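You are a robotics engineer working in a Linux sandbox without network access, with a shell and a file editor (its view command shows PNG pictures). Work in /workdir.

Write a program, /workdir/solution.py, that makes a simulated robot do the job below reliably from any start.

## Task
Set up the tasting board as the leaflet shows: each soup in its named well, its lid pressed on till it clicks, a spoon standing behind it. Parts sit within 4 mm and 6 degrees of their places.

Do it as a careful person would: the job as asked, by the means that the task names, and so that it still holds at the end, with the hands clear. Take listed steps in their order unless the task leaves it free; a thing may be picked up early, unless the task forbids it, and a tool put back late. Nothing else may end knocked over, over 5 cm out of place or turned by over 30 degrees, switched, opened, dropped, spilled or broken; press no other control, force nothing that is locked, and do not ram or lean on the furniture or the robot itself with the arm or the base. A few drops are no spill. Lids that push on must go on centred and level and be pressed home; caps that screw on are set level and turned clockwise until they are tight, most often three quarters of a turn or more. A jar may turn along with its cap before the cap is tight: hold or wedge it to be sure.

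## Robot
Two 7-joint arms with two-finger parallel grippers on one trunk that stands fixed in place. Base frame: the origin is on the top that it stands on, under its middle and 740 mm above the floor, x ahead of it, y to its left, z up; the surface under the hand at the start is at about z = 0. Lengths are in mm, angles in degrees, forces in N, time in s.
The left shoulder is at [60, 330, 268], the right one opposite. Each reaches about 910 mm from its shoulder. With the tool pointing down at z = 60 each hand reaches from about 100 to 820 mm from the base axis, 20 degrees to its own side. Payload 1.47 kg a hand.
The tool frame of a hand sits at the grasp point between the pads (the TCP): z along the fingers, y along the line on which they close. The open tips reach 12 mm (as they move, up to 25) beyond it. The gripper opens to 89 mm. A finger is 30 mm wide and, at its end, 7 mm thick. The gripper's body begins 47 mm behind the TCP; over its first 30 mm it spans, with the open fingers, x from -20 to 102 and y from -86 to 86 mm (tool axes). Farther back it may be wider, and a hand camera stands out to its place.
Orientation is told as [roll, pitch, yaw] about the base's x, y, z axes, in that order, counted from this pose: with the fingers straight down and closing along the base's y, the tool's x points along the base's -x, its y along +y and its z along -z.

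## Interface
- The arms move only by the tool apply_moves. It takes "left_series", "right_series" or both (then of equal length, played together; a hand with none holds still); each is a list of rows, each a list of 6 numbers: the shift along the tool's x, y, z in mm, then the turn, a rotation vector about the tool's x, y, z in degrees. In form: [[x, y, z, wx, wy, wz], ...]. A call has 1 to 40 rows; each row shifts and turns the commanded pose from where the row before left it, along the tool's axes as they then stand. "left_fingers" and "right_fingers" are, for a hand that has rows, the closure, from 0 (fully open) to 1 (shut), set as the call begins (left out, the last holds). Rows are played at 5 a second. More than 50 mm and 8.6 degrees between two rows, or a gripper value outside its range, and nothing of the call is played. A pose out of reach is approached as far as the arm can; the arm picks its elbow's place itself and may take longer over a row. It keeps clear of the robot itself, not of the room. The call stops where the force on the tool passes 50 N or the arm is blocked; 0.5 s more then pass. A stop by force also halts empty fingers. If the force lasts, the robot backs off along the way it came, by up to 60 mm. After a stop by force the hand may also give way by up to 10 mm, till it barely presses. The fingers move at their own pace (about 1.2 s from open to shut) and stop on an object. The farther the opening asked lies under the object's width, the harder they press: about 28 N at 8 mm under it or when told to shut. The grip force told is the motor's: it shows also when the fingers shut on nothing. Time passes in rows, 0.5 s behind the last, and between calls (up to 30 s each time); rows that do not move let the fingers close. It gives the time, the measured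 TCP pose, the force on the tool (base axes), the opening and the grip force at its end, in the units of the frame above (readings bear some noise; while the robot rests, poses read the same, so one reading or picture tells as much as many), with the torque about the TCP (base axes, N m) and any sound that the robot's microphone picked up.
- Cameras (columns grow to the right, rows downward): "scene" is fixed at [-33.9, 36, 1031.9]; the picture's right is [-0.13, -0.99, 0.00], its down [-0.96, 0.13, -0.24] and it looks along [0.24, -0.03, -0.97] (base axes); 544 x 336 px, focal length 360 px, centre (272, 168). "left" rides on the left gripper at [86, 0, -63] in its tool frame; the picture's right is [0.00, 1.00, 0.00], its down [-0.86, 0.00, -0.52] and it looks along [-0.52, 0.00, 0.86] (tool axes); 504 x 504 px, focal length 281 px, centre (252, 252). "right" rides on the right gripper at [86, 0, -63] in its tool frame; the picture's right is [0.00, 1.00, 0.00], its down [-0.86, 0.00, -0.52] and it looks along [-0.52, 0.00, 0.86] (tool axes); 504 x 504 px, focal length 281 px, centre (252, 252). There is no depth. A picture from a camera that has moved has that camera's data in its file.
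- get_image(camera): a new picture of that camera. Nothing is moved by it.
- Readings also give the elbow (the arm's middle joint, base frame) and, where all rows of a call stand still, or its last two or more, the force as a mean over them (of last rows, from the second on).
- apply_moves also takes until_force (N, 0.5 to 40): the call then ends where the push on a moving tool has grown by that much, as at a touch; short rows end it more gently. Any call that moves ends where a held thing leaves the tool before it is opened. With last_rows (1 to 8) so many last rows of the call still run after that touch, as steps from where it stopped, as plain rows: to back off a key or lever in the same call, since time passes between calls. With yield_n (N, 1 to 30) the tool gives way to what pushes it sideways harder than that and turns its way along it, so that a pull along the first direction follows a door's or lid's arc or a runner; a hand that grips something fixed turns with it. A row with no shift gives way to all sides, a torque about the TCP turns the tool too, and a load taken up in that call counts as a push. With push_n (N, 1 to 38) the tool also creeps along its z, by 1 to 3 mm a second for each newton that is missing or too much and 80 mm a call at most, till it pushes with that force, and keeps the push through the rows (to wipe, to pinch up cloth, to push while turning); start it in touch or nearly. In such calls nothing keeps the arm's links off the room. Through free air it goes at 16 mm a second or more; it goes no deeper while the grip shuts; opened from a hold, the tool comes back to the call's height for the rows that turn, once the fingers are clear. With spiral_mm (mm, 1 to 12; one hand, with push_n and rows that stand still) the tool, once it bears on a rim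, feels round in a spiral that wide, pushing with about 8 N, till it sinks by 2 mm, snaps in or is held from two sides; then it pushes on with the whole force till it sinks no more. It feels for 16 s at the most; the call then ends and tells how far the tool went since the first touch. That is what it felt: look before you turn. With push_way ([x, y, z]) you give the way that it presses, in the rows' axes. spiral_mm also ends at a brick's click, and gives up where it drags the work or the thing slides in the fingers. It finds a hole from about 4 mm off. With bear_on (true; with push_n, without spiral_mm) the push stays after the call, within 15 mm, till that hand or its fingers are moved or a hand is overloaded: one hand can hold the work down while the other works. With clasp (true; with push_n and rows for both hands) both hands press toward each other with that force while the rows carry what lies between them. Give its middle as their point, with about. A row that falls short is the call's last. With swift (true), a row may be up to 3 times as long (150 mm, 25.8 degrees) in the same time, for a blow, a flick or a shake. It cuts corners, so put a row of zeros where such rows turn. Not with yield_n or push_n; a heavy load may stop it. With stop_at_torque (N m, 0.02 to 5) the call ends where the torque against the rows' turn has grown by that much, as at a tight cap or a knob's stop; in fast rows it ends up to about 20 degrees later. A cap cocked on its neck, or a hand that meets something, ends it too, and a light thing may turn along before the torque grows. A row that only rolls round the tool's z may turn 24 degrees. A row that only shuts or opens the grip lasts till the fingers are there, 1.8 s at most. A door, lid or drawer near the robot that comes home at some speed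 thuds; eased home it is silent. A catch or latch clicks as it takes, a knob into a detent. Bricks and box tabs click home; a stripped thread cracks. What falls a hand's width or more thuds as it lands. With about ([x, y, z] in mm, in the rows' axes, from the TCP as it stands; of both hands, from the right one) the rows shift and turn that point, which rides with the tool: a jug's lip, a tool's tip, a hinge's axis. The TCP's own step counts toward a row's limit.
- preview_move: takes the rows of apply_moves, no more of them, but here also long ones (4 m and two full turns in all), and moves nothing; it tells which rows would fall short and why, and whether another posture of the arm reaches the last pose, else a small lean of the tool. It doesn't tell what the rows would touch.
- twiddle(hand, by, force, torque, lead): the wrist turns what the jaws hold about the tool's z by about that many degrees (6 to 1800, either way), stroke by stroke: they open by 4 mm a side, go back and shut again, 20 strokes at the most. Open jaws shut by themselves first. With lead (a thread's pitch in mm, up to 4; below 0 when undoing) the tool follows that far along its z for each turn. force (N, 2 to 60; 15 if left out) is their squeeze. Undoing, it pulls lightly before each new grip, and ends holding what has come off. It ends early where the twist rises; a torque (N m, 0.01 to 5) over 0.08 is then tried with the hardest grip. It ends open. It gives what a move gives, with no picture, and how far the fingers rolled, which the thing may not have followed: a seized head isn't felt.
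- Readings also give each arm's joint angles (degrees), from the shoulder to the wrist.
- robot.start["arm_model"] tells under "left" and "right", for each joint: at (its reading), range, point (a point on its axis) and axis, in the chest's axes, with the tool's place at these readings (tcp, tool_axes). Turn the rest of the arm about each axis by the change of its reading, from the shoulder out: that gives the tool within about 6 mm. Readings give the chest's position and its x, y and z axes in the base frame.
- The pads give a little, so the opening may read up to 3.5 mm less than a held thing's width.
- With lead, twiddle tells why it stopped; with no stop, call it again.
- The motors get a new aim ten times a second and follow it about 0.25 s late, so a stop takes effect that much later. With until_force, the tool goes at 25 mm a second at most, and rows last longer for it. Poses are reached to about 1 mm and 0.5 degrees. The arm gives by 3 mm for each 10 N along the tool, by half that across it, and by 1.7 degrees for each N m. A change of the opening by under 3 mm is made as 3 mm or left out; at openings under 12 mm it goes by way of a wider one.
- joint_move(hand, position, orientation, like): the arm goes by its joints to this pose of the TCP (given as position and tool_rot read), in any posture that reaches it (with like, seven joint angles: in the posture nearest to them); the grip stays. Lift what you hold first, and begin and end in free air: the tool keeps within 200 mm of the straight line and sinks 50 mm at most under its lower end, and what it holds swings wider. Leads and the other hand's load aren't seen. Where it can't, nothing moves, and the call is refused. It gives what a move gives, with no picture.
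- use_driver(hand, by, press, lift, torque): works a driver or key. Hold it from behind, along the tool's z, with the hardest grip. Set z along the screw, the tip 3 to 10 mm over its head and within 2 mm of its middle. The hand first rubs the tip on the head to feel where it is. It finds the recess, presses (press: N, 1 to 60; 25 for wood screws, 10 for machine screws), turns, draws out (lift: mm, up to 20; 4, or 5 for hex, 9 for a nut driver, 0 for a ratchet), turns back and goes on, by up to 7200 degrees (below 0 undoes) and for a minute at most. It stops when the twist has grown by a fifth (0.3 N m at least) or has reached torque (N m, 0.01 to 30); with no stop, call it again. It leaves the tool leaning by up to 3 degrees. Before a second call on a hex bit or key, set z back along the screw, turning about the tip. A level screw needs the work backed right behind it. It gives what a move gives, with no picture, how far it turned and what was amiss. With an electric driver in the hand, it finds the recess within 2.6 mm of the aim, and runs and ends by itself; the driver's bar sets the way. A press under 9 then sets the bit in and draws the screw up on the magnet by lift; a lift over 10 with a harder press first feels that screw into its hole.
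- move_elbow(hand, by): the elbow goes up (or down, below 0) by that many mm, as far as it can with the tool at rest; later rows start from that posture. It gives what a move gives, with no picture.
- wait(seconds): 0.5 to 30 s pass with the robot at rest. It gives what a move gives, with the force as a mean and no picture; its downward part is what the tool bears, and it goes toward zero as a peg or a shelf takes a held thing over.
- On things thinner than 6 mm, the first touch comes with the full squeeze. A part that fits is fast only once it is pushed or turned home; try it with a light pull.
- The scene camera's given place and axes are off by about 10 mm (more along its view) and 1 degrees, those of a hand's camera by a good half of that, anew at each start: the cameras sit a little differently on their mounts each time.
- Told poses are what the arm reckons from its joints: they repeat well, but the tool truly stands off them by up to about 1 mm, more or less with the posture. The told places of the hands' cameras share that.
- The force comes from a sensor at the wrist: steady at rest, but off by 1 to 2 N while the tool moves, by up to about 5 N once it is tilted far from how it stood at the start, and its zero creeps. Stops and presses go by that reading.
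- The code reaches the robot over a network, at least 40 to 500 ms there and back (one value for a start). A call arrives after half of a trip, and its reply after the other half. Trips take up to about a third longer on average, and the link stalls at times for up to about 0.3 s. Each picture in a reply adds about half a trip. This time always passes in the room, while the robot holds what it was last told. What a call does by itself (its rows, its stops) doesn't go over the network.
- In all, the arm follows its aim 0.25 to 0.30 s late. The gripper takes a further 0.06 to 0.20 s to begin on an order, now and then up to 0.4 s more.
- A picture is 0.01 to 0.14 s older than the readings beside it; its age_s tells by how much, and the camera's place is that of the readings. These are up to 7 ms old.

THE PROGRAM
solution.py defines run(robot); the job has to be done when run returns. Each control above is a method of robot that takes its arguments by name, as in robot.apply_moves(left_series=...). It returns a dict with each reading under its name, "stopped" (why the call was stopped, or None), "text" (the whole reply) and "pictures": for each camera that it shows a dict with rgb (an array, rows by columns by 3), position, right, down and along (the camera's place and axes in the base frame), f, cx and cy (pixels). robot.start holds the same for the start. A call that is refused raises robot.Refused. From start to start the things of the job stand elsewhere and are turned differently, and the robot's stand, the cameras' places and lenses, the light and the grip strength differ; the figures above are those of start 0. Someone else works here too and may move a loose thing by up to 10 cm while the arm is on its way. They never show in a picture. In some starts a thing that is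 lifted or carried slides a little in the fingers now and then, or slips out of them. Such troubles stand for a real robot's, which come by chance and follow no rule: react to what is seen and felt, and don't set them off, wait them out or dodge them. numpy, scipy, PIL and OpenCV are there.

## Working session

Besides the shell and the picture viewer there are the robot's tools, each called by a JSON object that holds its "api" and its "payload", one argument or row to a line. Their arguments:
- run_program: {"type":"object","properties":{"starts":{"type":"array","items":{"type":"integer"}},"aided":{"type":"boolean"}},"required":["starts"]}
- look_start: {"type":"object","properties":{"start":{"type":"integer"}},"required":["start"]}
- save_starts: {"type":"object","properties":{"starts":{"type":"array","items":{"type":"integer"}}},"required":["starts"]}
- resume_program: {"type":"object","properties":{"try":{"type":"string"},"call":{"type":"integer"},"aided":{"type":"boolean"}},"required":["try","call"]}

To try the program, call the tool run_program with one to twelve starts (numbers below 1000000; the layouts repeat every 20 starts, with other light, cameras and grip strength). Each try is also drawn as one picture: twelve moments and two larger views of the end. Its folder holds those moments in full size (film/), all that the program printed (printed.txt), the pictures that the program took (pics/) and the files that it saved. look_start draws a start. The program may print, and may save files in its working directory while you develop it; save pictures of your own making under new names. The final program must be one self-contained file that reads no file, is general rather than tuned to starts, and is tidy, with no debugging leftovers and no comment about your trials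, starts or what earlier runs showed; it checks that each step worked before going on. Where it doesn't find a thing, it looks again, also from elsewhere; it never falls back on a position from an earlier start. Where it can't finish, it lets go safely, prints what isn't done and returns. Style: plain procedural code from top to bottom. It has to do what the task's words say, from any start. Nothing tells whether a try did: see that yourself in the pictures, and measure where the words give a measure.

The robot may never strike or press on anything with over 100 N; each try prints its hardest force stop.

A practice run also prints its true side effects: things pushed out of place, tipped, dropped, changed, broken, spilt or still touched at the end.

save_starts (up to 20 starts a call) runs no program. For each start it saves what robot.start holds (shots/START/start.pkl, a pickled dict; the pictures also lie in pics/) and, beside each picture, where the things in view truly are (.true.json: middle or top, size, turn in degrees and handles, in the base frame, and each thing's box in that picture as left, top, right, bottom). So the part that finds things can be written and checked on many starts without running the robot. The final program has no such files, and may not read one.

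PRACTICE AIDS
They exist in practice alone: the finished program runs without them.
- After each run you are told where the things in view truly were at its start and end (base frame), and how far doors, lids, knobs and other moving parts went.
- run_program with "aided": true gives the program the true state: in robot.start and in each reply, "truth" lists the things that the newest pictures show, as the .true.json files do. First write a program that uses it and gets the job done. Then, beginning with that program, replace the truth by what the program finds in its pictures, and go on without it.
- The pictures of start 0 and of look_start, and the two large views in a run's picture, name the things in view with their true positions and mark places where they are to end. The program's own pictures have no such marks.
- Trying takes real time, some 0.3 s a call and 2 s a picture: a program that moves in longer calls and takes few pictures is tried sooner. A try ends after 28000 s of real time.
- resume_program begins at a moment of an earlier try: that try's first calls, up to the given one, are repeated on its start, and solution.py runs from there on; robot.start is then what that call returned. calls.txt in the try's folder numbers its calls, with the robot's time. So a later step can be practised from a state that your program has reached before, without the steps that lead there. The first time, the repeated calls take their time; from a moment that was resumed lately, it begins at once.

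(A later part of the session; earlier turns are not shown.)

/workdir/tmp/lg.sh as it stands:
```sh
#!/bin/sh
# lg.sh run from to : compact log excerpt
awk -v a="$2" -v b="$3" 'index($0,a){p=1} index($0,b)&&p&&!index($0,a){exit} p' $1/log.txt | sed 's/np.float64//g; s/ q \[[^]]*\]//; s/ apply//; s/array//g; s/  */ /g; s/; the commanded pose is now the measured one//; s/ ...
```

```bash
cd /workdir && for r in runs/012_*; do echo "## $r"; awk '/== serve/{s=$3" "$4} /DROP|STUCK|Trace|out of reach|blocked/{print s": "$0}' $r/log.txt | sed 's/np.float64//g; s/ q \[[^]]*\]//; s/ F \[[^]]*\]//' | cut -c1-260 | uniq | head -9; done
```

```text
## runs/012_start0
cup -120: 83 r apply {'right_fingers': 0.21} [181.0, 240.5, 151.3] [-0.2, 0.2, 134.9] w 70.0 t 155.8 ['right hand out of reach, approached as far as the arm can: row 24 (row 24: the arm would meet the other arm; short by 22.0 mm and 0.0 degrees)']
cup -120: 84 r apply {'right_fingers': 0.21} [181.2, 240.7, 151.2] [-0.1, 0.1, 135.0] w 70.0 t 157.0 ['right hand out of reach, approached as far as the arm can: row 1 (row 1: the arm would meet the other arm; short by 35.0 mm and 0.0 degrees)']
cup -120: 85 r apply {'right_fingers': 0.21} [181.2, 240.7, 151.3] [-0.1, 0.1, 134.9] w 70.0 t 158.1 ['right hand out of reach, approached as far as the arm can: row 1 (row 1: the arm would meet the other arm; short by 35.0 mm and 0.0 degrees)']
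cup -120: 86 r apply {'right_fingers': 0.21} [181.2, 240.7, 151.3] [-0.1, 0.1, 135.0] w 70.0 t 159.2 ['right hand out of reach, approached as far as the arm can: row 1 (row 1: the arm would meet the other arm; short by 35.0 mm and 0.0 degrees)']
cup -120: 87 r apply {'right_fingers': 0.21} [181.2, 240.7, 151.3] [-0.1, 0.1, 135.0] w 70.0 t 160.3 ['right hand out of reach, approached as far as the arm can: row 1 (row 1: the arm would meet the other arm; short by 35.0 mm and 0.0 degrees)']
cup -120: 88 r apply {'right_fingers': 0.21} [181.2, 240.7, 151.3] [-0.1, 0.1, 135.0] w 70.0 t 161.4 ['right hand out of reach, approached as far as the arm can: row 1 (row 1: the arm would meet the other arm; short by 35.0 mm and 0.0 degrees)']
cup -120: 89 r apply {'right_fingers': 0.21} [181.1, 240.7, 151.3] [-0.1, 0.1, 135.0] w 70.0 t 162.5 ['right hand out of reach, approached as far as the arm can: row 1 (row 1: the arm would meet the other arm; short by 35.0 mm and 0.0 degrees)']
cup -120: 90 r apply {'right_fingers': 0.21} [181.1, 240.7, 151.3] [-0.1, 0.1, 135.0] w 70.0 t 163.6 ['right hand out of reach, approached as far as the arm can: row 1 (row 1: the arm would meet the other arm; short by 35.0 mm and 0.0 degrees)']
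cup -120:    # STUCK the cup for the black bean soup would not go into its place
## runs/012_start1
lid 40:    # DROP lid [('dome lid', [374.0, -16.0, 32.0], 180, 14.0)]
lid -120:    # STUCK no lid can be found for the black bean soup
## runs/012_start2
cup 40: 46 r apply {'right_fingers': 0.21} [196.0, 217.3, 150.9] [0.0, -0.1, 150.4] w 69.9 t 75.0 ['right hand out of reach, approached as far as the arm can: row 21 (row 21: the arm would meet the other arm; short by 4.0 mm and 0.0 degrees)']
cup 40: 47 r apply {'right_fingers': 0.21} [196.2, 218.0, 150.6] [0.1, -0.2, 150.5] w 69.9 t 76.0 ['right hand out of reach, approached as far as the arm can: row 1 (row 1: the arm would meet the other arm; short by 23.0 mm and 0.0 degrees)']
cup 40: 48 r apply {'right_fingers': 0.21} [196.2, 218.0, 150.6] [0.1, -0.2, 150.5] w 69.9 t 77.1 ['right hand out of reach, approached as far as the arm can: row 1 (row 1: the arm would meet the other arm; short by 23.0 mm and 0.0 degrees)']
cup 40: 49 r apply {'right_fingers': 0.21} [196.2, 218.0, 150.6] [0.1, -0.2, 150.5] w 69.9 t 78.2 ['right hand out of reach, approached as far as the arm can: row 1 (row 1: the arm would meet the other arm; short by 23.0 mm and 0.0 degrees)']
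cup 40: 50 r apply {'right_fingers': 0.21} [196.2, 218.0, 150.6] [0.1, -0.2, 150.5] w 69.9 t 79.3 ['right hand out of reach, approached as far as the arm can: row 1 (row 1: the arm would meet the other arm; short by 23.0 mm and 0.0 degrees)']
cup 40: 51 r apply {'right_fingers': 0.21} [196.2, 218.0, 150.6] [0.1, -0.2, 150.5] w 69.9 t 80.3 ['right hand out of reach, approached as far as the arm can: row 1 (row 1: the arm would meet the other arm; short by 23.0 mm and 0.0 degrees)']
cup 40: 52 r apply {'right_fingers': 0.21} [196.2, 218.0, 150.6] [0.1, -0.2, 150.5] w 69.9 t 81.4 ['right hand out of reach, approached as far as the arm can: row 1 (row 1: the arm would meet the other arm; short by 23.0 mm and 0.0 degrees)']
cup 40: 53 r apply {'right_fingers': 0.21} [196.2, 218.0, 150.6] [0.1, -0.2, 150.5] w 69.9 t 82.5 ['right hand out of reach, approached as far as the arm can: row 1 (row 1: the arm would meet the other arm; short by 23.0 mm and 0.0 degrees)']
cup 40:    # STUCK the cup for the split pea soup would not go into its place
## runs/012_start3
cup 120: 34 l apply {'until_force': 4} [227.4, 227.6, 69.9] [0.0, -0.1, 105.3] w 70.0 t 54.3 ["left hand out of reach, approached as far as the arm can: row 2 (row 2: the arm would meet the robot's body; short by 3.0 mm and 0.0 degrees)"]
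cup 120: 42 l apply {'until_force': 4} [227.6, 227.7, 70.2] [-0.1, 0.1, 104.7] w 70.0 t 62.4 ["left hand out of reach, approached as far as the arm can: row 3 (row 3: the arm would meet the robot's body; short by 3.0 mm and 0.0 degrees)"]
cup 120: 50 l apply {'until_force': 4} [227.3, 228.2, 69.4] [-0.1, -0.2, 105.1] w 70.0 t 70.4 ["left hand out of reach, approached as far as the arm can: row 3 (row 3: the arm would meet the robot's body; short by 3.0 mm and 0.0 degrees)"]
cup 120: 58 l apply {'until_force': 4} [226.7, 227.4, 70.8] [0.3, 0.1, 105.0] w 70.0 t 78.5 ["left hand out of reach, approached as far as the arm can: row 3 (row 3: the arm would meet the robot's body; short by 3.0 mm and 0.0 degrees)"]
cup 120: 66 l apply {'until_force': 4} [227.4, 227.5, 69.4] [0.3, 0.1, 105.0] w 70.0 t 86.8 ["left hand out of reach, approached as far as the arm can: row 3 (row 3: the arm would meet the robot's body; short by 3.0 mm and 0.0 degrees)"]
cup 120: 74 l apply {'until_force': 4} [227.5, 227.7, 68.2] [0.2, -0.1, 105.0] w 70.0 t 94.9 ["left hand out of reach, approached as far as the arm can: row 3 (row 3: the arm would meet the robot's body; short by 3.0 mm and 0.0 degrees)"]
cup 120: 82 l apply {'until_force': 4} [226.8, 227.9, 70.7] [0.2, -0.1, 105.0] w 70.0 t 103.2 ["left hand out of reach, approached as far as the arm can: row 3 (row 3: the arm would meet the robot's body; short by 3.0 mm and 0.0 degrees)"]
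cup 120: 90 l apply {'until_force': 4} [227.3, 228.2, 71.2] [0.2, -0.1, 105.0] w 70.0 t 111.0 ["left hand out of reach, approached as far as the arm can: row 2 (row 2: the arm would meet the robot's body; short by 3.0 mm and 0.0 degrees)"]
cup 120:    # STUCK the cup for the tomato soup would not go into its place
## runs/012_start5
lid -120: 173 l apply {'left_fingers': 0.41} [185.4, -282.3, 149.4] [0.0, 0.2, -165.1] w 52.4 t 244.6 ["left hand out of reach, approached as far as the arm can: row 24 (row 24: the arm would meet the robot's body; short by 10.0 mm and 0.0 degrees)"]
lid -120: 174 l apply {'left_fingers': 0.41} [186.0, -282.2, 150.9] [0.0, 0.2, -165.1] w 52.4 t 245.6 ['left hand out of reach, approached as far as the arm can: row 2 (row 2: the arm would meet the other arm; short by 7.0 mm and 0.0 degrees)']
lid -120: 175 l apply {'left_fingers': 0.41} [186.0, -282.2, 150.8] [0.0, 0.2, -165.1] w 52.4 t 246.4 ['left hand out of reach, approached as far as the arm can: row 1 (row 1: the arm would meet the other arm; short by 8.0 mm and 0.0 degrees)']
lid -120: 176 l apply {'left_fingers': 0.41} [186.0, -282.2, 150.8] [0.0, 0.2, -165.1] w 52.4 t 247.2 ['left hand out of reach, approached as far as the arm can: row 1 (row 1: the arm would meet the other arm; short by 8.0 mm and 0.0 degrees)']
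lid -120: 177 l apply {'left_fingers': 0.41} [186.0, -282.2, 150.8] [0.0, 0.2, -165.1] w 52.4 t 248.0 ['left hand out of reach, approached as far as the arm can: row 1 (row 1: the arm would meet the other arm; short by 8.0 mm and 0.0 degrees)']
lid -120: 178 l apply {'left_fingers': 0.41} [186.0, -282.2, 150.8] [0.0, 0.2, -165.1] w 52.4 t 248.8 ['left hand out of reach, approached as far as the arm can: row 1 (row 1: the arm would meet the other arm; short by 8.0 mm and 0.0 degrees)']
lid -120: 179 l apply {'left_fingers': 0.41} [186.0, -282.2, 150.8] [0.0, 0.2, -165.1] w 52.4 t 249.6 ['left hand out of reach, approached as far as the arm can: row 1 (row 1: the arm would meet the other arm; short by 8.0 mm and 0.0 degrees)']
lid -120: 180 l apply {'left_fingers': 0.41} [186.0, -282.2, 150.8] [0.0, 0.2, -165.1] w 52.4 t 250.4 ['left hand out of reach, approached as far as the arm can: row 1 (row 1: the arm would meet the other arm; short by 8.0 mm and 0.0 degrees)']
lid -120:    # STUCK the lid for the black bean soup would not go into its place
## runs/012_start6
## runs/012_start7
## runs/012_start8
cup -120: 78 r apply {'right_fingers': 0.21} [202.7, 237.8, 150.7] [0.0, 0.2, -120.0] w 69.8 t 134.5 ['right hand out of reach, approached as far as the arm can: row 20 (row 20: the arm would meet the other arm; short by 9.0 mm and 0.0 degrees)']
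cup -120: 79 r apply {'right_fingers': 0.21} [199.7, 238.7, 151.0] [0.0, 0.2, -120.0] w 69.8 t 135.6 ['right hand out of reach, approached as far as the arm can: row 1 (row 1: the arm would meet the other arm; short by 4.0 mm and 0.0 degrees)']
cup -120: 80 r apply {'right_fingers': 0.21} [199.8, 238.7, 151.0] [-0.1, 0.2, -120.0] w 69.8 t 136.8 ['right hand out of reach, approached as far as the arm can: row 1 (row 1: the arm would meet the other arm; short by 4.0 mm and 0.0 degrees)']
cup -120: 81 r apply {'right_fingers': 0.21} [199.8, 238.7, 151.0] [-0.1, 0.2, -120.0] w 69.8 t 137.9 ['right hand out of reach, approached as far as the arm can: row 1 (row 1: the arm would meet the other arm; short by 4.0 mm and 0.0 degrees)']
cup -120: 82 r apply {'right_fingers': 0.21} [199.8, 238.7, 151.0] [-0.1, 0.2, -120.0] w 69.8 t 139.1 ['right hand out of reach, approached as far as the arm can: row 1 (row 1: the arm would meet the other arm; short by 4.0 mm and 0.0 degrees)']
cup -120: 83 r apply {'right_fingers': 0.21} [199.8, 238.7, 151.0] [-0.1, 0.2, -120.0] w 69.8 t 140.2 ['right hand out of reach, approached as far as the arm can: row 1 (row 1: the arm would meet the other arm; short by 4.0 mm and 0.0 degrees)']
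cup -120: 84 r apply {'right_fingers': 0.21} [199.8, 238.7, 151.0] [-0.1, 0.2, -120.0] w 69.8 t 141.3 ['right hand out of reach, approached as far as the arm can: row 1 (row 1: the arm would meet the other arm; short by 4.0 mm and 0.0 degrees)']
cup -120: 85 r apply {'right_fingers': 0.21} [199.8, 238.7, 151.0] [-0.1, 0.2, -120.0] w 69.8 t 142.4 ['right hand out of reach, approached as far as the arm can: row 1 (row 1: the arm would meet the other arm; short by 4.0 mm and 0.0 degrees)']
cup -120:    # STUCK the cup for the black bean soup would not go into its place
```

```bash
cd /workdir && for r in runs/012_start1 runs/012_start2 runs/012_start8; do echo "## $r"; grep -n "left the tool\|sight.*None\|== serve\|STUCK" $r/log.txt | sed 's/np.float64//g; s/ q \[[^]]*\]//; s/ F \[[^]]*\]//; s/; the commanded.*//' | cut -c1-150 | tr '\n' ';' | sed 's/== serve//g' | cut -c1-1500; echo; done; tmp/lg.sh runs/012_start1 "serve lid 40" "fetch lid 40xx" | head -24; tmp/lg.sh runs/012_start8 "serve spoon 120" "serve spoon 40" 
```

```text
## runs/012_start1
31: cup 120;55: cup 40;79: cup -40;103: cup -120;127: lid 120;160:115 r apply  [418.2, 112.2, 106.6] [0.0, -0.3, -89.9] w 44.8 t 210.0 ['stopped in row 4 (right hand): the held thing left the tool;163: lid 40;177:127 r apply  [417.3, 22.5, 144.7] [0.0, 0.1, 89.8] w 27.6 t 234.5 ['stopped in row 12 (right hand): the held thing left the tool;217: lid -40;248:180 r apply  [419.9, -48.6, 108.2] [0.1, 0.0, 75.0] w 44.8 t 329.6 ['stopped in row 4 (right hand): the held thing left the tool;251: lid -120;289:   # STUCK no lid can be found for the black bean soup;290: spoon 120;318: spoon 40;344: spoon -40;370: spoon -120;

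## runs/012_start2
32: cup 120;56: cup 40;83:   # STUCK the cup for the split pea soup would not go into its place;84: cup -40;110: cup -120;134: lid 120;168: lid -40;198:134 r apply  [367.8, 0.9, 93.1] [0.1, 0.0, -105.0] w 45.3 t 212.3 ['stopped in row 3 (right hand): the held thing left the tool;201: lid -120;232:159 r apply  [367.7, -80.8, 97.9] [-0.2, 0.0, -89.8] w 44.9 t 248.2 ['stopped in row 4 (right hand): the held thing left the tool;235: spoon 120;261: spoon 40;287: spoon -40;313: spoon -120;

## runs/012_start8
32: cup 120;56: cup 40;80: cup -40;104: cup -120;131:   # STUCK the cup for the black bean soup would not go into its place;132: lid 120;164: lid 40;196: lid -40;229: spoon 120;255: spoon 40;283: spoon -40;309: spoon -120;

== serve lid 40
== fetch lid 40
 # choose_grip lid -> ('right', ([ 359.8, -233.6, 7.4, 0. , 0. ]), ([ 359.8, -233.6, 34.4, 0. , -270. ]), ([ 418.1, 32.1, 83.6, 0. , -270. ])) cpu 0.22
118 r {'right': 0.41} [359.0, -233.9, 89.6] [-0.1, 0.3, 89.8] F [-0.3, 0.0, 0.2] w 51.6 t 219.5 
119 r PIC lid d[0.0, 0.9, -80.6] z[0.0, 18.0] yaw-65.0 tilt0
 # sight lid 40 -> [ 359.8 -233.2 7.4 0. 0. ] cpu 0.05
120 r [359.5, -233.2, 69.4] [-0.2, 0.4, 89.9] F [-0.3, 0.1, -0.1] w 51.6 t 221.9 
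121 r PIC lid d[-0.5, 0.2, -60.4] z[0.0, 18.0] yaw-65.0 tilt0
 # sight lid 40 -> [ 360. -233.3 7.4 0. 0. ] cpu 0.05
122 r {'until_force': 4} [360.2, -233.4, 58.2] [-0.2, 0.3, 89.9] F [-0.1, 0.2, 0.0] w 51.6 t 224.1 
123 r {'until_force': 4} [360.5, -233.1, 34.9] [-0.2, 0.3, 89.9] F [-0.3, 0.3, 0.2] w 51.6 t 226.3 
124 r {'right': 0.68} [360.5, -233.2, 34.9] [-0.2, 0.3, 89.9] F [-0.4, 0.4, 0.2] w 36.8 t 228.4 
125 r [360.4, -233.0, 145.5] [-0.2, 0.3, 89.8] F [-0.3, 0.2, 0.0] w 36.8 t 230.9 
126 r PIC lid d[-0.4, 0.0, -26.5] z[110.0, 128.0] yaw-65.0 tilt0
127 r [417.3, 22.5, 144.7] [0.0, 0.1, 89.8] F [-0.3, 0.3, 0.0] w 27.6 t 234.5 ['stopped in row 12 (right hand): the held thing left the tool']
128 r PIC split d[0.7, 10.5, -112.7] z[9.0, 54.0] yaw76.0 tilt0
129 r {'right': 0.41} [416.9, 22.4, 144.5] [-0.1, 0.0, 89.9] F [-0.3, 0.2, 0.1] w 51.6 t 236.8 
130 r [417.0, 22.0, 174.6] [-0.1, 0.0, 89.9] F [-0.3, 0.1, 0.0] w 51.6 t 238.2 
131 r PIC split d[1.0, 11.0, -142.6] z[9.0, 54.0] yaw76.0 tilt0
132 r [417.4, 22.2, 219.5] [-0.1, 0.0, 89.8] F [-0.5, 0.1, -0.2] w 51.6 t 240.0 
133 r {'right': 0.0} [417.0, 22.5, 219.8] [-0.1, 0.0, 89.9] F [-0.3, 0.2, 0.1] w 88.8 t 241.7 
134 r PIC split d[1.0, 10.5, -187.8] z[9.0, 54.0] yaw76.0 tilt0
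 # DROP lid [('dome lid', [374.0, -16.0, 32.0], 180, 14.0)]
== fetch lid 40
== serve spoon 120
== fetch spoon 120
 # choose_grip spoon -> ('right', ([ 579.5, -259.6, 6. , 0. , -24.5]), ([ 579.5, -259.6, 79. , 0. , -114.5]), ([468.3, 212.3, 82. , 0. , -89.9])) cpu 0.26
156 r {'right': 0.66} [578.9, -260.7, 133.3] [-0.3, 0.1, -114.9] F [0.0, 0.6, 0.3] w 30.0 t 260.9 
157 r PIC spoon d[3.1, 0.7, -81.3] z[6.0, 97.0] yaw-115.0 tilt0
 # sight spoon 120 -> [ 580.4 -260.1 6. 0. -24.5] cpu 0.02
158 r [579.3, -260.6, 112.8] [-0.3, 0.1, -114.8] F [-0.4, 0.3, 0.0] w 30.0 t 263.0 
159 r PIC spoon d[2.7, 0.6, -60.8] z[6.0, 97.0] yaw-115.0 tilt0
 # sight spoon 120 -> [ 580.5 -259.5 6. 0. -24.5] cpu 0.01
160 r {'until_force': 4} [580.0, -259.8, 101.2] [-0.3, 0.1, -114.8] F [0.1, 0.2, 0.2] w 30.0 t 264.8 
161 r {'until_force': 4} [580.6, -259.5, 78.1] [-0.3, 0.1, -114.8] F [-0.2, 0.3, 0.1] w 30.0 t 266.9 
162 r {'right': 1.0} [580.6, -259.6, 78.0] [-0.3, 0.1, -114.8] F [-0.3, 0.3, 0.2] w 5.9 t 268.5 
163 r [580.7, -259.1, 188.6] [-0.3, 0.1, -114.8] F [0.0, 0.3, -0.4] w 5.9 t 270.9 
164 r PIC spoon d[0.3, 0.1, -26.6] z[117.0, 208.0] yaw-115.0 tilt1
165 r [469.3, 212.1, 189.7] [0.2, 0.1, -90.3] F [0.0, -0.2, -0.4] w 5.9 t 277.0 
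== set_spoon right 120
166 r [469.5, 212.1, 115.2] [0.2, 0.1, -90.4] F [0.1, 0.2, -0.3] w 5.9 t 279.0 
167 r PIC spoon d[0.5, -0.1, -27.2] z[43.0, 134.0] yaw-90.0 tilt1
 # hole [-1.6 -0.3 0. 0. 0. ] 1.0
168 r {'until_force': 2.5} [466.6, 212.0, 101.5] [0.2, 0.1, -90.3] F [0.0, 0.2, 0.1] w 5.9 t 280.9 
169 r {'until_force': 2.5} [466.8, 211.9, 81.0] [0.2, 0.2, -90.3] F [0.3, 0.7, 0.2] w 5.9 t 283.2 ['TOUCH']
 # seat [ 0.1 -0.3 -0.1 0.2 -0.4]
170 r PIC spoon d[0.2, 0.1, -26.0] z[9.0, 100.0] yaw-90.0 tilt1
171 r {'right': 0.71} [466.8, 212.0, 80.9] [-0.1, -0.2, -90.4] F [0.0, 0.1, -0.2] w 26.1 t 284.9 
172 r [466.9, 211.8, 141.3] [0.0, -0.2, -90.3] F [-0.1, 0.1, -0.2] w 26.1 t 286.7 
173 r PIC spoon d[1.1, 0.2, -86.3] z[9.0, 100.0] yaw-90.0 tilt0
```

```bash
cd /workdir && cat > tmp/ev.py <<'EOF'
import sys,re,glob
for r in sys.argv[1:]:
    L=open(r+'/log.txt').read().split('\n');out=[];cur='';pics=[]
    for i,l in enumerate(L):
        if l.startswith('== serve'): cur=l[9:]
        if l.startswith('== set_'):
            k=cur.split()[0];prev=[x for x in L[:i] if ' PIC ' in x][-1];nxt=[x for x in L[i:] if ' PIC ' in x][0]
            def g(x):
                c=[m for m in re.findall(r'(\w+) d\[([^\]]*)\] z\[[^\]]*\] yaw(\S+) tilt(\d+)',x) if float(m[1].split(',')[2])>-45]
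                return c[0] if c else None
            a,b=g(prev),g(nxt)
            if a and b:
                da,db=[[float(v) for v in m[1].split(',')] for m in (a,b)]
                if int(b[3])>1 or max(abs(db[0]),abs(db[1]))>1.9 or abs(db[2]-da[2])>1.2: out.append(f'{cur}: lift {da} t{a[3]} -> {db} t{b[3]}')
        if 'sight' in l and 'None' in l: out.append(cur+': not seen')
    print(r,out)
    sp=[]
    for i,l in enumerate(L):
        if l.startswith('== set_spoon'):
            x=[]
            for y in L[i+1:]:
                if y.startswith('=='): break
                x.append(y)
            p=[y for y in x if ' PIC ' in y];t=[y for y in x if 'TOUCH' in y]
            sp.append((re.findall(r'tilt(\d+)',' '.join(p)),re.findall(r'F (\[[^\]]*\])',' '.join(t)),'spiral' if any('spiral' in y for y in x) else ''))
    for s in sp: print('    ',*s)
EOF
python3 tmp/ev.py runs/012_* | tr -d "'" | cut -c1-420; grep -h "push_n" runs/012_*/log.txt | grep snap | grep -o "push_n': [0-9]*" | sort | uniq -c
```

```text
runs/012_start0 [cup 120: lift [0.1, -0.6, -27.6] t0 -> [-0.4, -0.8, -26.0] t0, lid 120: not seen, lid 40: lift [-2.7, -1.0, -27.8] t0 -> [-0.8, -3.1, -27.5] t0, lid -40: lift [1.1, 0.2, -26.9] t0 -> [-0.4, 2.3, -28.1] t0]
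     [0, 1, 0] [[-0.3, 0.3, 0.8]] 
     [1, 1, 1] [[-0.5, 0.1, 0.9]] 
     [1, 2, 8] [[-0.1, 0.3, 0.6]] 
     [1, 1, 1] [[-0.9, -0.4, 1.1]] 
runs/012_start1 []
     [1, 1, 0] [[0.0, 0.5, 0.5]] 
     [0, 1, 7] [[-0.2, 0.4, 0.8]] 
     [0, 1, 7] [[-0.3, 0.2, 0.5]] 
     [0, 1, 0] [[-0.4, 0.2, 0.7]] 
runs/012_start2 [lid 120: lift [-0.9, 2.0, -25.1] t0 -> [-1.2, 2.5, -24.2] t0, lid -120: lift [0.6, 2.0, -25.4] t0 -> [0.2, 1.9, -28.2] t0, spoon -120: lift [0.5, 0.9, -26.1] t2 -> [0.6, 0.6, -26.5] t2]
     [1, 0, 8] [[0.9, 0.3, 0.8]] 
     [1, 1, 0] [[0.6, 0.8, 0.8]] 
     [1, 0, 10] [[0.9, 0.5, 1.4]] 
     [2, 1, 8] [[0.7, 0.2, 0.9]] 
runs/012_start3 [lid 40: lift [0.0, -1.3, -25.3] t0 -> [-1.7, -1.7, -28.3] t0, lid -40: lift [1.2, 3.5, -26.7] t0 -> [-1.7, 2.7, -27.4] t1, spoon 120: lift [-0.4, 2.8, -27.1] t0 -> [-3.5, 1.7, -30.5] t1, spoon 40: lift [0.3, 2.9, -27.3] t1 -> [-2.8, 1.2, -30.1] t1, spoon -40: lift [0.3, 1.2, -28.2] t0 -> [-2.1, 1.4, -27.5] t1, spoon -120: lift [0.2, 2.4, -27.5] t0 -> [-1.7, 2.6, -26.7] t1]
     [1, 2, 3] [[0.5, 0.1, 0.7]] spiral
     [1, 2, 7] [[0.3, 0.1, 1.0]] spiral
     [1, 1, 3] [[0.2, 0.0, 1.1]] spiral
     [1, 2, 4] [[0.1, 0.2, 0.9]] spiral
runs/012_start5 [lid 40: not seen]
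     [0, 1, 0] [[0.1, 0.1, 0.6]] 
     [0, 1, 2] [[0.6, 0.3, 0.7]] 
     [1, 1, 7] [[0.2, -0.3, 0.7]] 
     [0, 1, 0] [[-0.1, -0.1, 0.3]] 
runs/012_start6 [cup 120: lift [-0.5, 1.7, -27.9] t0 -> [-1.1, 2.0, -27.3] t0, spoon 120: lift [-0.1, 0.1, -28.3] t0 -> [-0.5, 0.0, -26.7] t0]
     [0, 1, 0] [[-0.5, 0.6, 0.6]] 
     [1, 1, 3] [[-0.2, 0.3, 0.5]] 
     [0, 1, 7] [[-0.2, 0.3, 0.7]] 
     [1, 0, 0] [[-0.2, 0.3, -0.1]] 
runs/012_start7 [cup -40: not seen, cup -40: not seen, cup -40: lift [-0.5, 0.4, -28.0] t0 -> [0.1, 0.3, -26.6] t0, spoon 120: lift [0.3, -0.9, -28.4] t1 -> [0.4, -0.4, -27.0] t1]
     [1, 0, 0] [[0.0, 1.2, 0.6]] 
     [1, 1, 0] [[-0.3, 0.7, 0.4]] 
     [0, 1, 2] [[1.1, 0.4, 0.1]] 
     [1, 0, 0] [[-0.4, 0.3, 0.5]] 
runs/012_start8 [spoon 40: lift [2.4, 4.0, -24.7] t0 -> [0.0, 4.3, -24.8] t0, spoon -40: lift [1.3, 1.7, -27.2] t1 -> [0.4, 2.0, -26.3] t0]
     [1, 1, 0] [[0.3, 0.7, 0.2]] 
     [0, 1, 7] [[0.0, 0.1, 0.5]] spiral
     [0, 2, 1] [[0.5, 0.2, 0.5]] 
     [1, 1, 7] [[0.4, -0.2, 0.2]] 
     15 push_n': 12
      8 push_n': 20
      3 push_n': 27
```

```bash
cd /workdir && cat build.sh && cat src/a_head.py src/b_motion.py
```

```text
#!/bin/sh
cd /workdir
cat src/a_head.py src/b_motion.py src/c_vision.py src/d_plan.py src/e_job.py > solution.py
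[ "$1" = final ] || cat src/z_dev.py >> solution.py
python3 -m py_compile solution.py && wc -l solution.py
"""Sets up the soup tasting board: cups into their wells, lids pressed on, spoons stood behind.

Lengths are in mm and angles in degrees, in the base frame. A pose is (x, y, z, pitch, yaw).
For a hand, the pitch leans the tool about the line on which its fingers close, and the yaw
counts on past half a turn, so that it also tells how far the wrist is wound.
"""
from itertools import permutations, product

import cv2
import numpy as np
from scipy.ndimage import map_coordinates
from scipy.optimize import least_squares
from scipy.spatial.transform import Rotation

SIDE = {"left": 1, "right": -1}
SHOULDER = {"left": np.array([60.0, 330, 268]), "right": np.array([60.0, -330, 268])}
TOOL_DOWN = np.diag([-1.0, 1.0, -1.0])
FULL_WIDTH = 88.8

# The board, in its own axes: x away from the label strip, y along the row of wells.
WELL_YS = (120, 40, -40, -120)
BOARD_TOP, WELL_FLOOR, HOLE_X = 22.6, 9.0, 50.0
TABLE_HALF, TABLE_BACK = 600, 265   # the free top, counted from the board in its middle
BLOCK_YS = (66, 22, -22, -66)
SOUP_HUES = {"tomato": 15, "corn": 51, "split pea": 75}
DARK_SOUP = "black bean"

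# A thing's pose is that of its marked point: a cup's rim, a lid's flange, a spoon's lower end.
# Per kind: that point's height where the thing is fetched and where it belongs, how far
# the TCP stands above it in the grip, the opening before the grip, the opening asked for,
# the thing's width, and the height of the TCP while it is carried.
KINDS = {
    "cup": {"from": 44.2, "to": 53.2, "above": 6.0, "open": 70, "shut": 46, "width": 50, "carry": 125},
    "lid": {"from": 7.4, "to": 56.6, "above": 27.0, "open": 52, "shut": 28, "width": 37, "carry": 145},
    "spoon": {"from": 6.0, "to": 9.0, "above": 73.0, "open": 30, "shut": 0, "width": 6, "carry": 190},
}
BLOCK_TOP = 22.0

readings = {}   # the robot's latest readings
aim = {}        # per hand: the commanded pose and the commanded tool axes
mount = {}      # per hand: how its camera really sits (a shift and a turn in the camera's axes)
white = {}      # per hand: the colour that white has in its camera
world = {}      # what was last seen of the things on the table


def turned(pose):
    return Rotation.from_euler("yz", np.asarray(pose, float)[..., 3:5], degrees=True).as_matrix()


def placed(pose, points):
    """Points given in the axes of a thing at this pose, in the base frame."""
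    return np.asarray(points, float) @ turned(pose).T + pose[:3]


def gap(a, b):
    return float(np.hypot(a[0] - b[0], a[1] - b[1]))


class Stuck(Exception):
    """The job cannot go on; the text tells why."""



# ---------------------------------------------------------------- moving the arms

def tool_axes(pose):
    return turned(pose) @ TOOL_DOWN


def bearing(hand, pose):
    out = np.asarray(pose)[..., :2] - SHOULDER[hand][:2]
    return np.degrees(np.arctan2(out[..., 1], out[..., 0]))


def winding(hand, pose):
    """How far the last joint is turned, from 0 at one end of its range to 360 at the other."""
    return SIDE[hand] * (np.asarray(pose)[..., 4] - bearing(hand, pose))


def within_reach(hand, poses):
    """Whether the arm takes these poses neither stretched, folded nor wound to its end."""
    along = tool_axes(poses)[..., 2]
    flange = poses[..., :3] - 247 * along - SHOULDER[hand]
    depth = (flange * along).sum(axis=-1)
    span = np.hypot(depth, np.sqrt((flange ** 2).sum(axis=-1) - depth ** 2) - 76)
    return (span > 122) & (span < 630) & (np.abs(winding(hand, poses) - 180) < 145)


def measured(hand):
    """The hand's pose as it reads, with the yaw wound as the last joint is, and its axes."""
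    place, turn = np.array(readings[hand + "_position"]), readings[hand + "_tool_rot"]
    wound = bearing(hand, place) + SIDE[hand] * (readings[hand + "_joint angles"][6] + 180)
    yaw = turn[2] + 360 * round((wound - turn[2]) / 360)
    return np.r_[place, turn[1], yaw], Rotation.from_euler("xyz", turn, degrees=True).as_matrix() @ TOOL_DOWN


def steps_along(start, waypoints, step):
    """Poses from start through the waypoints, a row apart, easing in and out of each leg."""
    poses = []
    for end in np.array(waypoints, float):
        span = max(np.linalg.norm(end[:3] - start[:3]) / step, np.hypot(*(end[3:] - start[3:])) / 7.5)
        pace = np.ones(max(int(np.ceil(span)), 1))
        if span > 1.5 and step > 8:
            pace = np.r_[0.4, pace, 0.4]
        poses += [start + (end - start) * part for part in np.cumsum(pace) / pace.sum()]
        start = end
    return np.array(poses)


def rows_for(hand, poses):
    place, axes = aim[hand][0][:3], aim[hand][1]
    rows = []
    for pose in poses:
        new_axes = tool_axes(pose)
        turn = Rotation.from_matrix(axes.T @ new_axes).as_rotvec(degrees=True)
        rows.append(np.r_[axes.T @ (pose[:3] - place), turn].tolist())
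        place, axes = pose[:3], new_axes
    return rows


def move(robot, hand, waypoints, step=45, width=None, rest=0, **options):
    """Moves through the waypoints; returns why the arm stopped early, or None."""
    poses = steps_along(aim[hand][0], waypoints, step)
    poses = np.vstack([poses] + [poses[-1:]] * rest)
    if width is not None:
        options[hand + "_fingers"] = float(np.clip(1 - width / FULL_WIDTH, 0, 1))
    for first in range(0, len(poses), 40):
        part = poses[first:first + 40]
        reply = robot.apply_moves(**{hand + "_series": rows_for(hand, part)}, **options)
        readings.update(reply)
        aim[hand] = part[-1], tool_axes(part[-1])
        stopped = reply["stopped"] or ("out of reach" if "out of reach" in reply["text"] else None)
        if stopped:
            here = measured(hand)
            if "row's line" in stopped:
                nearest = part[np.argmin(np.linalg.norm(part[:, :3] - here[0][:3], axis=1))].copy()
                nearest[2] = here[0][2]
                here = nearest, tool_axes(nearest)
            aim[hand] = here
            return stopped
    return None


def at_height(pose, z):
    return np.r_[pose[:2], z, pose[3:]]


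def set_fingers(robot, hand, width):
    move(robot, hand, [aim[hand][0]], width=width)
    return readings[hand + "_gripper_width"]


def rise(robot, hand, z, step=30):
    """Goes straight up to that height, if the hand is lower."""
    top = at_height(aim[hand][0], z)
    for _ in range(3):
        if aim[hand][0][2] < z - 0.5:
            move(robot, hand, [top], step)


def lower(robot, hand, pose, force):
    """Goes gently down to a pose, taking out what the arm lags sideways; stops at a touch."""
    lag = np.clip(aim[hand][0][:2] - measured(hand)[0][:2], -1.5, 1.5)
    return move(robot, hand, [pose + np.r_[lag, 0, 0, 0]], step=4, until_force=force)


def travel(robot, hand, pose, height, step=45, width=None):
    """Goes to a pose at that height or above, by way of the open middle of the table."""
    other = "left" if hand == "right" else "right"
    if gap(aim[other][0], parking(other)) > 10:
        park(robot, other)
    start, end = (at_height(place, max(place[2], height)) for place in (aim[hand][0], pose))
    way = [start, end, pose]
    if gap(start, end) > 60 or abs(start[4] - end[4]) > 20:
        way[1:1] = [np.r_[np.clip(place[0], 270, world["middle"][0] + 55), place[1:]] for place in (start, end)]
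    way = [place for place, last in zip(way, [aim[hand][0]] + way) if np.abs(place - last).max() > 0.01]
    return move(robot, hand, way or [pose], step, width)


def parking(hand):
    side = SIDE[hand]
    return np.array([350, side * max(side * world["middle"][1] + 400, 340), 330, 0, side * 90.0])


def park(robot, hand):
    """Takes the hand aside and sets the elbow upright, which keeps it away from the wall."""
    pose, here = parking(hand), aim[hand][0]
    clear = np.r_[np.clip(here[0], 270, world["middle"][0] + 55), here[1], max(here[2], 260), here[3:]]
    if np.abs(clear - here).max() > 1:
        move(robot, hand, [at_height(here, max(here[2], 190)), clear])
    joints = [-SIDE[hand] * bearing(hand, pose), -25, 0, 125, 0, 80, winding(hand, pose) - 180]
    readings.update(robot.joint_move(hand=hand, position=pose[:3].tolist(), orientation=[0.0, 0.0, float(pose[4])], like=joints))
    aim[hand] = pose, tool_axes(pose)
```

```bash
cd /workdir && cat src/c_vision.py
```

```text
# ---------------------------------------------------------------- outlines of the things
# An outline is a list of edge points (x, y, z), each with the level direction (dx, dy) in
# which the picture gets brighter there.

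def circle(radius, count, brighter, x=0, y=0, z=0):
    """A round edge; brighter is 1 where the outside is the brighter side, else -1."""
    angles = np.arange(count) * 2 * np.pi / count
    return [(x + radius * c, y + radius * s, z, brighter * c, brighter * s)
            for c, s in zip(np.cos(angles), np.sin(angles))]


def oblong(x0, x1, half, pitch, z=0):
    """The edge of a bright oblong."""
    along, across = np.arange(-half + 5, half - 4, pitch), np.arange(x0 + 4, x1 - 3, pitch / 3)
    return ([(x, y, z, way, 0) for x, way in ((x0, 1), (x1, -1)) for y in along]
            + [(x, way * half, z, 0, -way) for way in (1, -1) for x in across])


STRIP_EDGE = oblong(-58, -30, 160.2, 10, z=0.4)
HOLE_EDGES = [point for y in WELL_YS for point in circle(3.6, 10, 1, x=HOLE_X, y=y)]
WELL_EDGES = [point for y in WELL_YS for point in circle(20.7, 20, 1, y=y)]
OUTLINES = {
    "strip": np.array(STRIP_EDGE),
    "board": np.array(STRIP_EDGE + HOLE_EDGES),
    "bare board": np.array(STRIP_EDGE + HOLE_EDGES + WELL_EDGES),
    "well": np.array(circle(20.7, 32, 1)),
    "hole": np.array(circle(3.6, 20, 1)),
    "cup": np.array(circle(25.7, 32, -1) + circle(23.8, 32, 1)),
    "far cup": np.array(circle(26.6, 24, -1) + circle(22.6, 24, 1)),
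    "lid": np.array(circle(28.4, 48, -1)),
    "block": np.array(oblong(-22, 22, 85, 8)),
    "leaflet": np.array([(0, y, 0, 1, 0) for y in range(-200, 201, 20)]
                        + [(8, y, 0, 0, -np.sign(y)) for y in (-214, 214) for _ in range(3)], float),
}


def hand_boxes(width):
    """The fingers, their links, the body and the camera as boxes (low, high) in tool axes."""
    half, tip = width / 2, 25 - 13 * (width / FULL_WIDTH) ** 3
    boxes = []
    for way in (1, -1):
        boxes += [np.sort([[-15, way * half, tip - 40], [15, way * (half + 12), tip]], axis=0),
                  np.sort([[-18, way * (half + 4), -47], [18, way * (half + 36), tip - 36]], axis=0)]
    return np.array(boxes + [[[-40, -half - 42, -260], [40, half + 42, -47]], [[0, -40, -110], [102, 40, -47]]])


# ---------------------------------------------------------------- seeing

def make_view(hand, picture):
    """A picture with its camera, and with a mask of what the fingers leave free."""
    left, _, right = np.linalg.svd(np.array([picture["right"], picture["down"], picture["along"]], float).T)
    view = {"hand": hand, "told place": np.array(picture["position"], float), "told axes": left @ right,
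            "f": picture["f"], "centre": np.array([picture["cx"], picture["cy"]]) - 0.5,
            "rgb": picture["rgb"].astype(np.float32)}
    view["blue"] = cv2.GaussianBlur(view["rgb"][..., 2], (0, 0), 0.6)
    view["grey"] = cv2.GaussianBlur(view["rgb"].mean(axis=2), (0, 0), 0.6)
    view["free"] = np.zeros(view["grey"].shape, np.float32)
    view["free"][4:-4, 4:-4] = 1
    pose, axes = measured(hand)
    for box in hand_boxes(readings[hand + "_gripper_width"])[:4]:
        corners = project(view, np.array(list(product(*box.T))) @ axes.T + pose[:3])
        cv2.fillConvexPoly(view["free"], cv2.convexHull(corners.astype(np.int32)), 0)
    return view


def look(robot, hand):
    return make_view(hand, robot.get_image(camera=hand)["pictures"][hand])


def camera(view, fix=None):
    fix = mount[view["hand"]] if fix is None else fix
    axes = view["told axes"]
    return view["told place"] + axes @ fix[:3], axes @ Rotation.from_rotvec(fix[3:], degrees=True).as_matrix()


def project(view, points, fix=None):
    place, axes = camera(view, fix)
    local = (points - place) @ axes
    return view["centre"] + view["f"] * local[..., :2] / np.maximum(local[..., 2:], 1.0)


def values_at(image, pixels, order=1):
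    return map_coordinates(image, [pixels[..., 1], pixels[..., 0]], order=order, prefilter=False)


def search(view, name, around, reach, yaws=(0,), cell=2.0, step=2.0, layer="blue", least=0.5):
    """Poses within reach of a point where the picture fits an outline, the best first."""
    outline = OUTLINES[name]
    margin, size = int((np.hypot(*outline[:, :2].T).max() + step) / cell) + 2, int(reach / cell)
    ticks = np.arange(-size - margin, size + margin + 1) * cell
    grid = np.stack(np.meshgrid(ticks, ticks, [0], indexing="ij"), axis=-1)[:, :, 0] + around[:3]
    pixels = project(view, grid).astype(np.float32)
    top = np.log(cv2.remap(view[layer], pixels, None, cv2.INTER_LINEAR) + 10)
    top[cv2.remap(view["free"], pixels, None, cv2.INTER_NEAREST) == 0] = np.nan
    scores = np.zeros((len(yaws), 2 * size + 1, 2 * size + 1), np.float32)
    for score, yaw in zip(scores, yaws):
        turn = turned([0, 0, 0, 0, yaw])[:2, :2]
        for point in outline:
            sides = [np.rint(turn @ (point[:2] + way * step * point[3:5]) / cell).astype(int) + margin for way in (1, -1)]
            bright, dark = (top[row:row + 2 * size + 1, column:column + 2 * size + 1] for row, column in sides)
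            score += np.nan_to_num(np.tanh((bright - dark) / 0.15)) / len(outline)
    best = scores.max(axis=0)
    spread = int(20 / cell) * 2 + 1
    peaks = np.argwhere((best >= least) & (best == cv2.dilate(best, np.ones((spread, spread)))))
    peaks = sorted(map(tuple, peaks), key=lambda peak: -best[peak])[:10]
    return [(np.r_[grid[row + margin, column + margin], 0, yaws[scores[:, row, column].argmax()]], best[row, column])
            for row, column in peaks]


def match_edges(view, name, pose, reach, layer):
    """For each point of the outline at this pose: the edge nearby in the picture, if any."""
    outline = OUTLINES[name]
    points, ways = outline[:, :3], np.c_[outline[:, 3:], np.zeros(len(outline))]
    pixels, beside, ahead = (project(view, placed(pose, points + shift)) for shift in (0, np.cross(ways, [0, 0, 0.1]), 0.1 * ways))
    normals = (beside - pixels)[:, ::-1] * [1, -1]
    normals *= np.sign((normals * (ahead - pixels)).sum(axis=1, keepdims=True)) / (np.linalg.norm(normals, axis=1, keepdims=True) + 1e-9)
    ticks = np.arange(-reach - 0.75, reach + 0.76, 0.25)
    profiles = values_at(view[layer], pixels[:, None] + ticks[:, None] * normals[:, None], order=3)
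    slopes = profiles[:, 4:] - profiles[:, :-4]
    peak = np.clip(slopes.argmax(axis=1), 1, slopes.shape[1] - 2)
    before, at, after = (slopes[np.arange(len(peak)), peak + k] for k in (-1, 0, 1))
    offsets = ticks[2:-2][peak] + 0.125 * np.clip((before - after) / (before - 2 * at + after - 1e-9), -2, 2)
    visible = values_at(view["free"], pixels, order=0) > 0
    found = visible & (at > 1 + 0.02 * profiles.mean(axis=1)) & (np.abs(offsets) < reach)
    return points[found], (pixels + offsets[:, None] * normals)[found], normals[found], visible.sum()


def misfit(view, match, pose, fix=None):
    points, pixels, normals, _ = match
    return ((project(view, placed(pose, points), fix) - pixels) * normals).sum(axis=1)


def fit(view, name, pose, slack, reaches=(5, 3, 2), layer="blue"):
    """Draws an outline onto the edges in the picture; slack tells how far each part of the
    pose may be off. Returns the pose and the share of the visible outline that bears it out."""
    first, slack = np.array(pose, float), np.array(slack, float)
    change = np.zeros(5)
    for reach in reaches:
        match = match_edges(view, name, first + change * slack, reach, layer)
        if len(match[0]) < 8 or match[3] < 0.3 * len(OUTLINES[name]):
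            return first, 0.0

        def errors(trial):
            off = misfit(view, match, first + trial * slack) / (0.2 * reach)
            return np.r_[np.sign(off) * np.sqrt(np.log1p(off ** 2)), trial]

        change = least_squares(errors, change, max_nfev=20, diff_step=None).x
    pose = first + change * slack
    return pose, (np.abs(misfit(view, match, pose)) < 1.0).sum() / match[3]


def colour_at(view, points):
    pixels = project(view, np.array(points, float))
    pixels = pixels[values_at(view["free"], pixels, order=0) > 0]
    if len(pixels) < 0.5 * len(points):
        return None
    return np.median([values_at(view["rgb"][..., band], pixels) for band in range(3)], axis=1)


def soup_of(view, colour, backdrop):
    """Which soup has this colour. Glare only adds white, so the white part is left out."""
    light, around = (np.array([colour, backdrop]) / white[view["hand"]]) ** 2.2
    tint = light - light.min()
    if tint.max() < 0.25 * around.max():
        return DARK_SOUP
    hue = cv2.cvtColor(np.float32([[tint ** (1 / 2.2)]]), cv2.COLOR_RGB2HSV)[0, 0, 0]
    return min(SOUP_HUES, key=lambda soup: abs((hue - SOUP_HUES[soup] + 180) % 360 - 180))


def soup_in(view, cup):
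    colour = colour_at(view, placed(cup, np.array(circle(6, 8, 1) + circle(11, 8, 1))[:, :3]))
    return None if colour is None else soup_of(view, colour, np.median(view["rgb"][view["free"] > 0], axis=0))


def find_board(view, around, reach, name="board"):
    """The board's pose, from its white label strip and its holes; None if it isn't in view."""
    around, yaws = np.r_[around[:2], BOARD_TOP], np.arange(-30, 31, 2.0)
    rough = "strip" if name == "board" else name
    for pose, _ in search(view, rough, around, reach, yaws, cell=3, step=4, layer="grey", least=0.25)[:2]:
        pose, share = fit(view, name, pose, (9, 9, 8, 0, 3), (12, 8, 5, 3, 2), "grey")
        if share > 0.7:
            return pose
    return None


def calibrate(hand, matches, board):
    """Works out how the camera sits, from views of the board with the wrist turned several ways."""
    def errors(values):
        fix, board, shifts = values[:6], np.r_[values[6:8], BOARD_TOP, 0, values[8]], values[9:].reshape(-1, 3)
        offs = [misfit(view, match, board + np.r_[shift, 0, 0], fix) / 0.3 for (view, match), shift in zip(matches, shifts)]
        offs = np.concatenate(offs)
        return np.r_[np.sign(offs) * np.sqrt(2 * np.sqrt(1 + offs ** 2) - 2), fix * [0.2, 0.2, 0.12, 2, 2, 2], 4 * shifts.ravel()]

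    first = np.r_[mount[hand], board[[0, 1, 4]], np.zeros(3 * len(matches))]
    values = least_squares(errors, first, max_nfev=40).x
    mount[hand] = values[:6]
    return np.r_[values[6:8], BOARD_TOP, 0, values[8]]


def on_board(x, y, z):
    board = world["board"]
    return np.r_[placed(board, [x, y, 0])[:2], z, 0, board[4]]


def in_block(y):
    block = world["block"]
    return np.r_[placed(block, [0, y, 0])[:2], KINDS["spoon"]["from"], 0, block[4]]


def loose(pose):
    """Whether a place lies on the free top: not on the board, nor among the stock behind."""
    x, y, _ = (pose[:3] - world["board"][:3]) @ turned(world["board"])
    middle = world["middle"]
    return (abs(x) > 63 or abs(y) > 165) and 0 < pose[0] < middle[0] + TABLE_BACK and abs(pose[1] - middle[1]) < TABLE_HALF


def find_block(view, around, reach):
    fits = [fit(view, "block", pose, (4, 4, 0, 0, 3))
            for pose, _ in search(view, "block", np.r_[around[:2], BLOCK_TOP], reach, np.arange(-90, 90, 5.0), 3, 5, least=0.7)[:3]]
    fits = [(share, pose) for pose, share in fits if share > 0.8 and loose(pose)]
    return max(fits, key=lambda pair: pair[0])[1] if fits else None


def notice(view, around, reach):
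    """Notes the loose cups and lids that the view shows within reach of a point."""
    for pose, _ in search(view, "far cup", np.r_[around[:2], KINDS["cup"]["from"]], reach, cell=1, least=0.65):
        soup = soup_in(view, pose)
        if soup and loose(pose):
            world["cups"] = {name: cup for name, cup in world["cups"].items() if gap(cup, pose) > 25} | {soup: pose}
    for pose, _ in search(view, "lid", np.r_[around[:2], KINDS["lid"]["from"]], reach, step=4, least=0.7):
        pose, share = fit(view, "lid", pose, (4, 4, 0, 0, 0))
        colour = colour_at(view, placed(pose, np.array(circle(24, 16, 1))[:, :3]))
        pale = colour is not None and np.ptp(np.log(colour / white[view["hand"]])) < 0.25
        if share > 0.85 and pale and loose(pose):
            world["lids"] = [lid for lid in world["lids"] if gap(lid, pose) > 35] + [pose]
```

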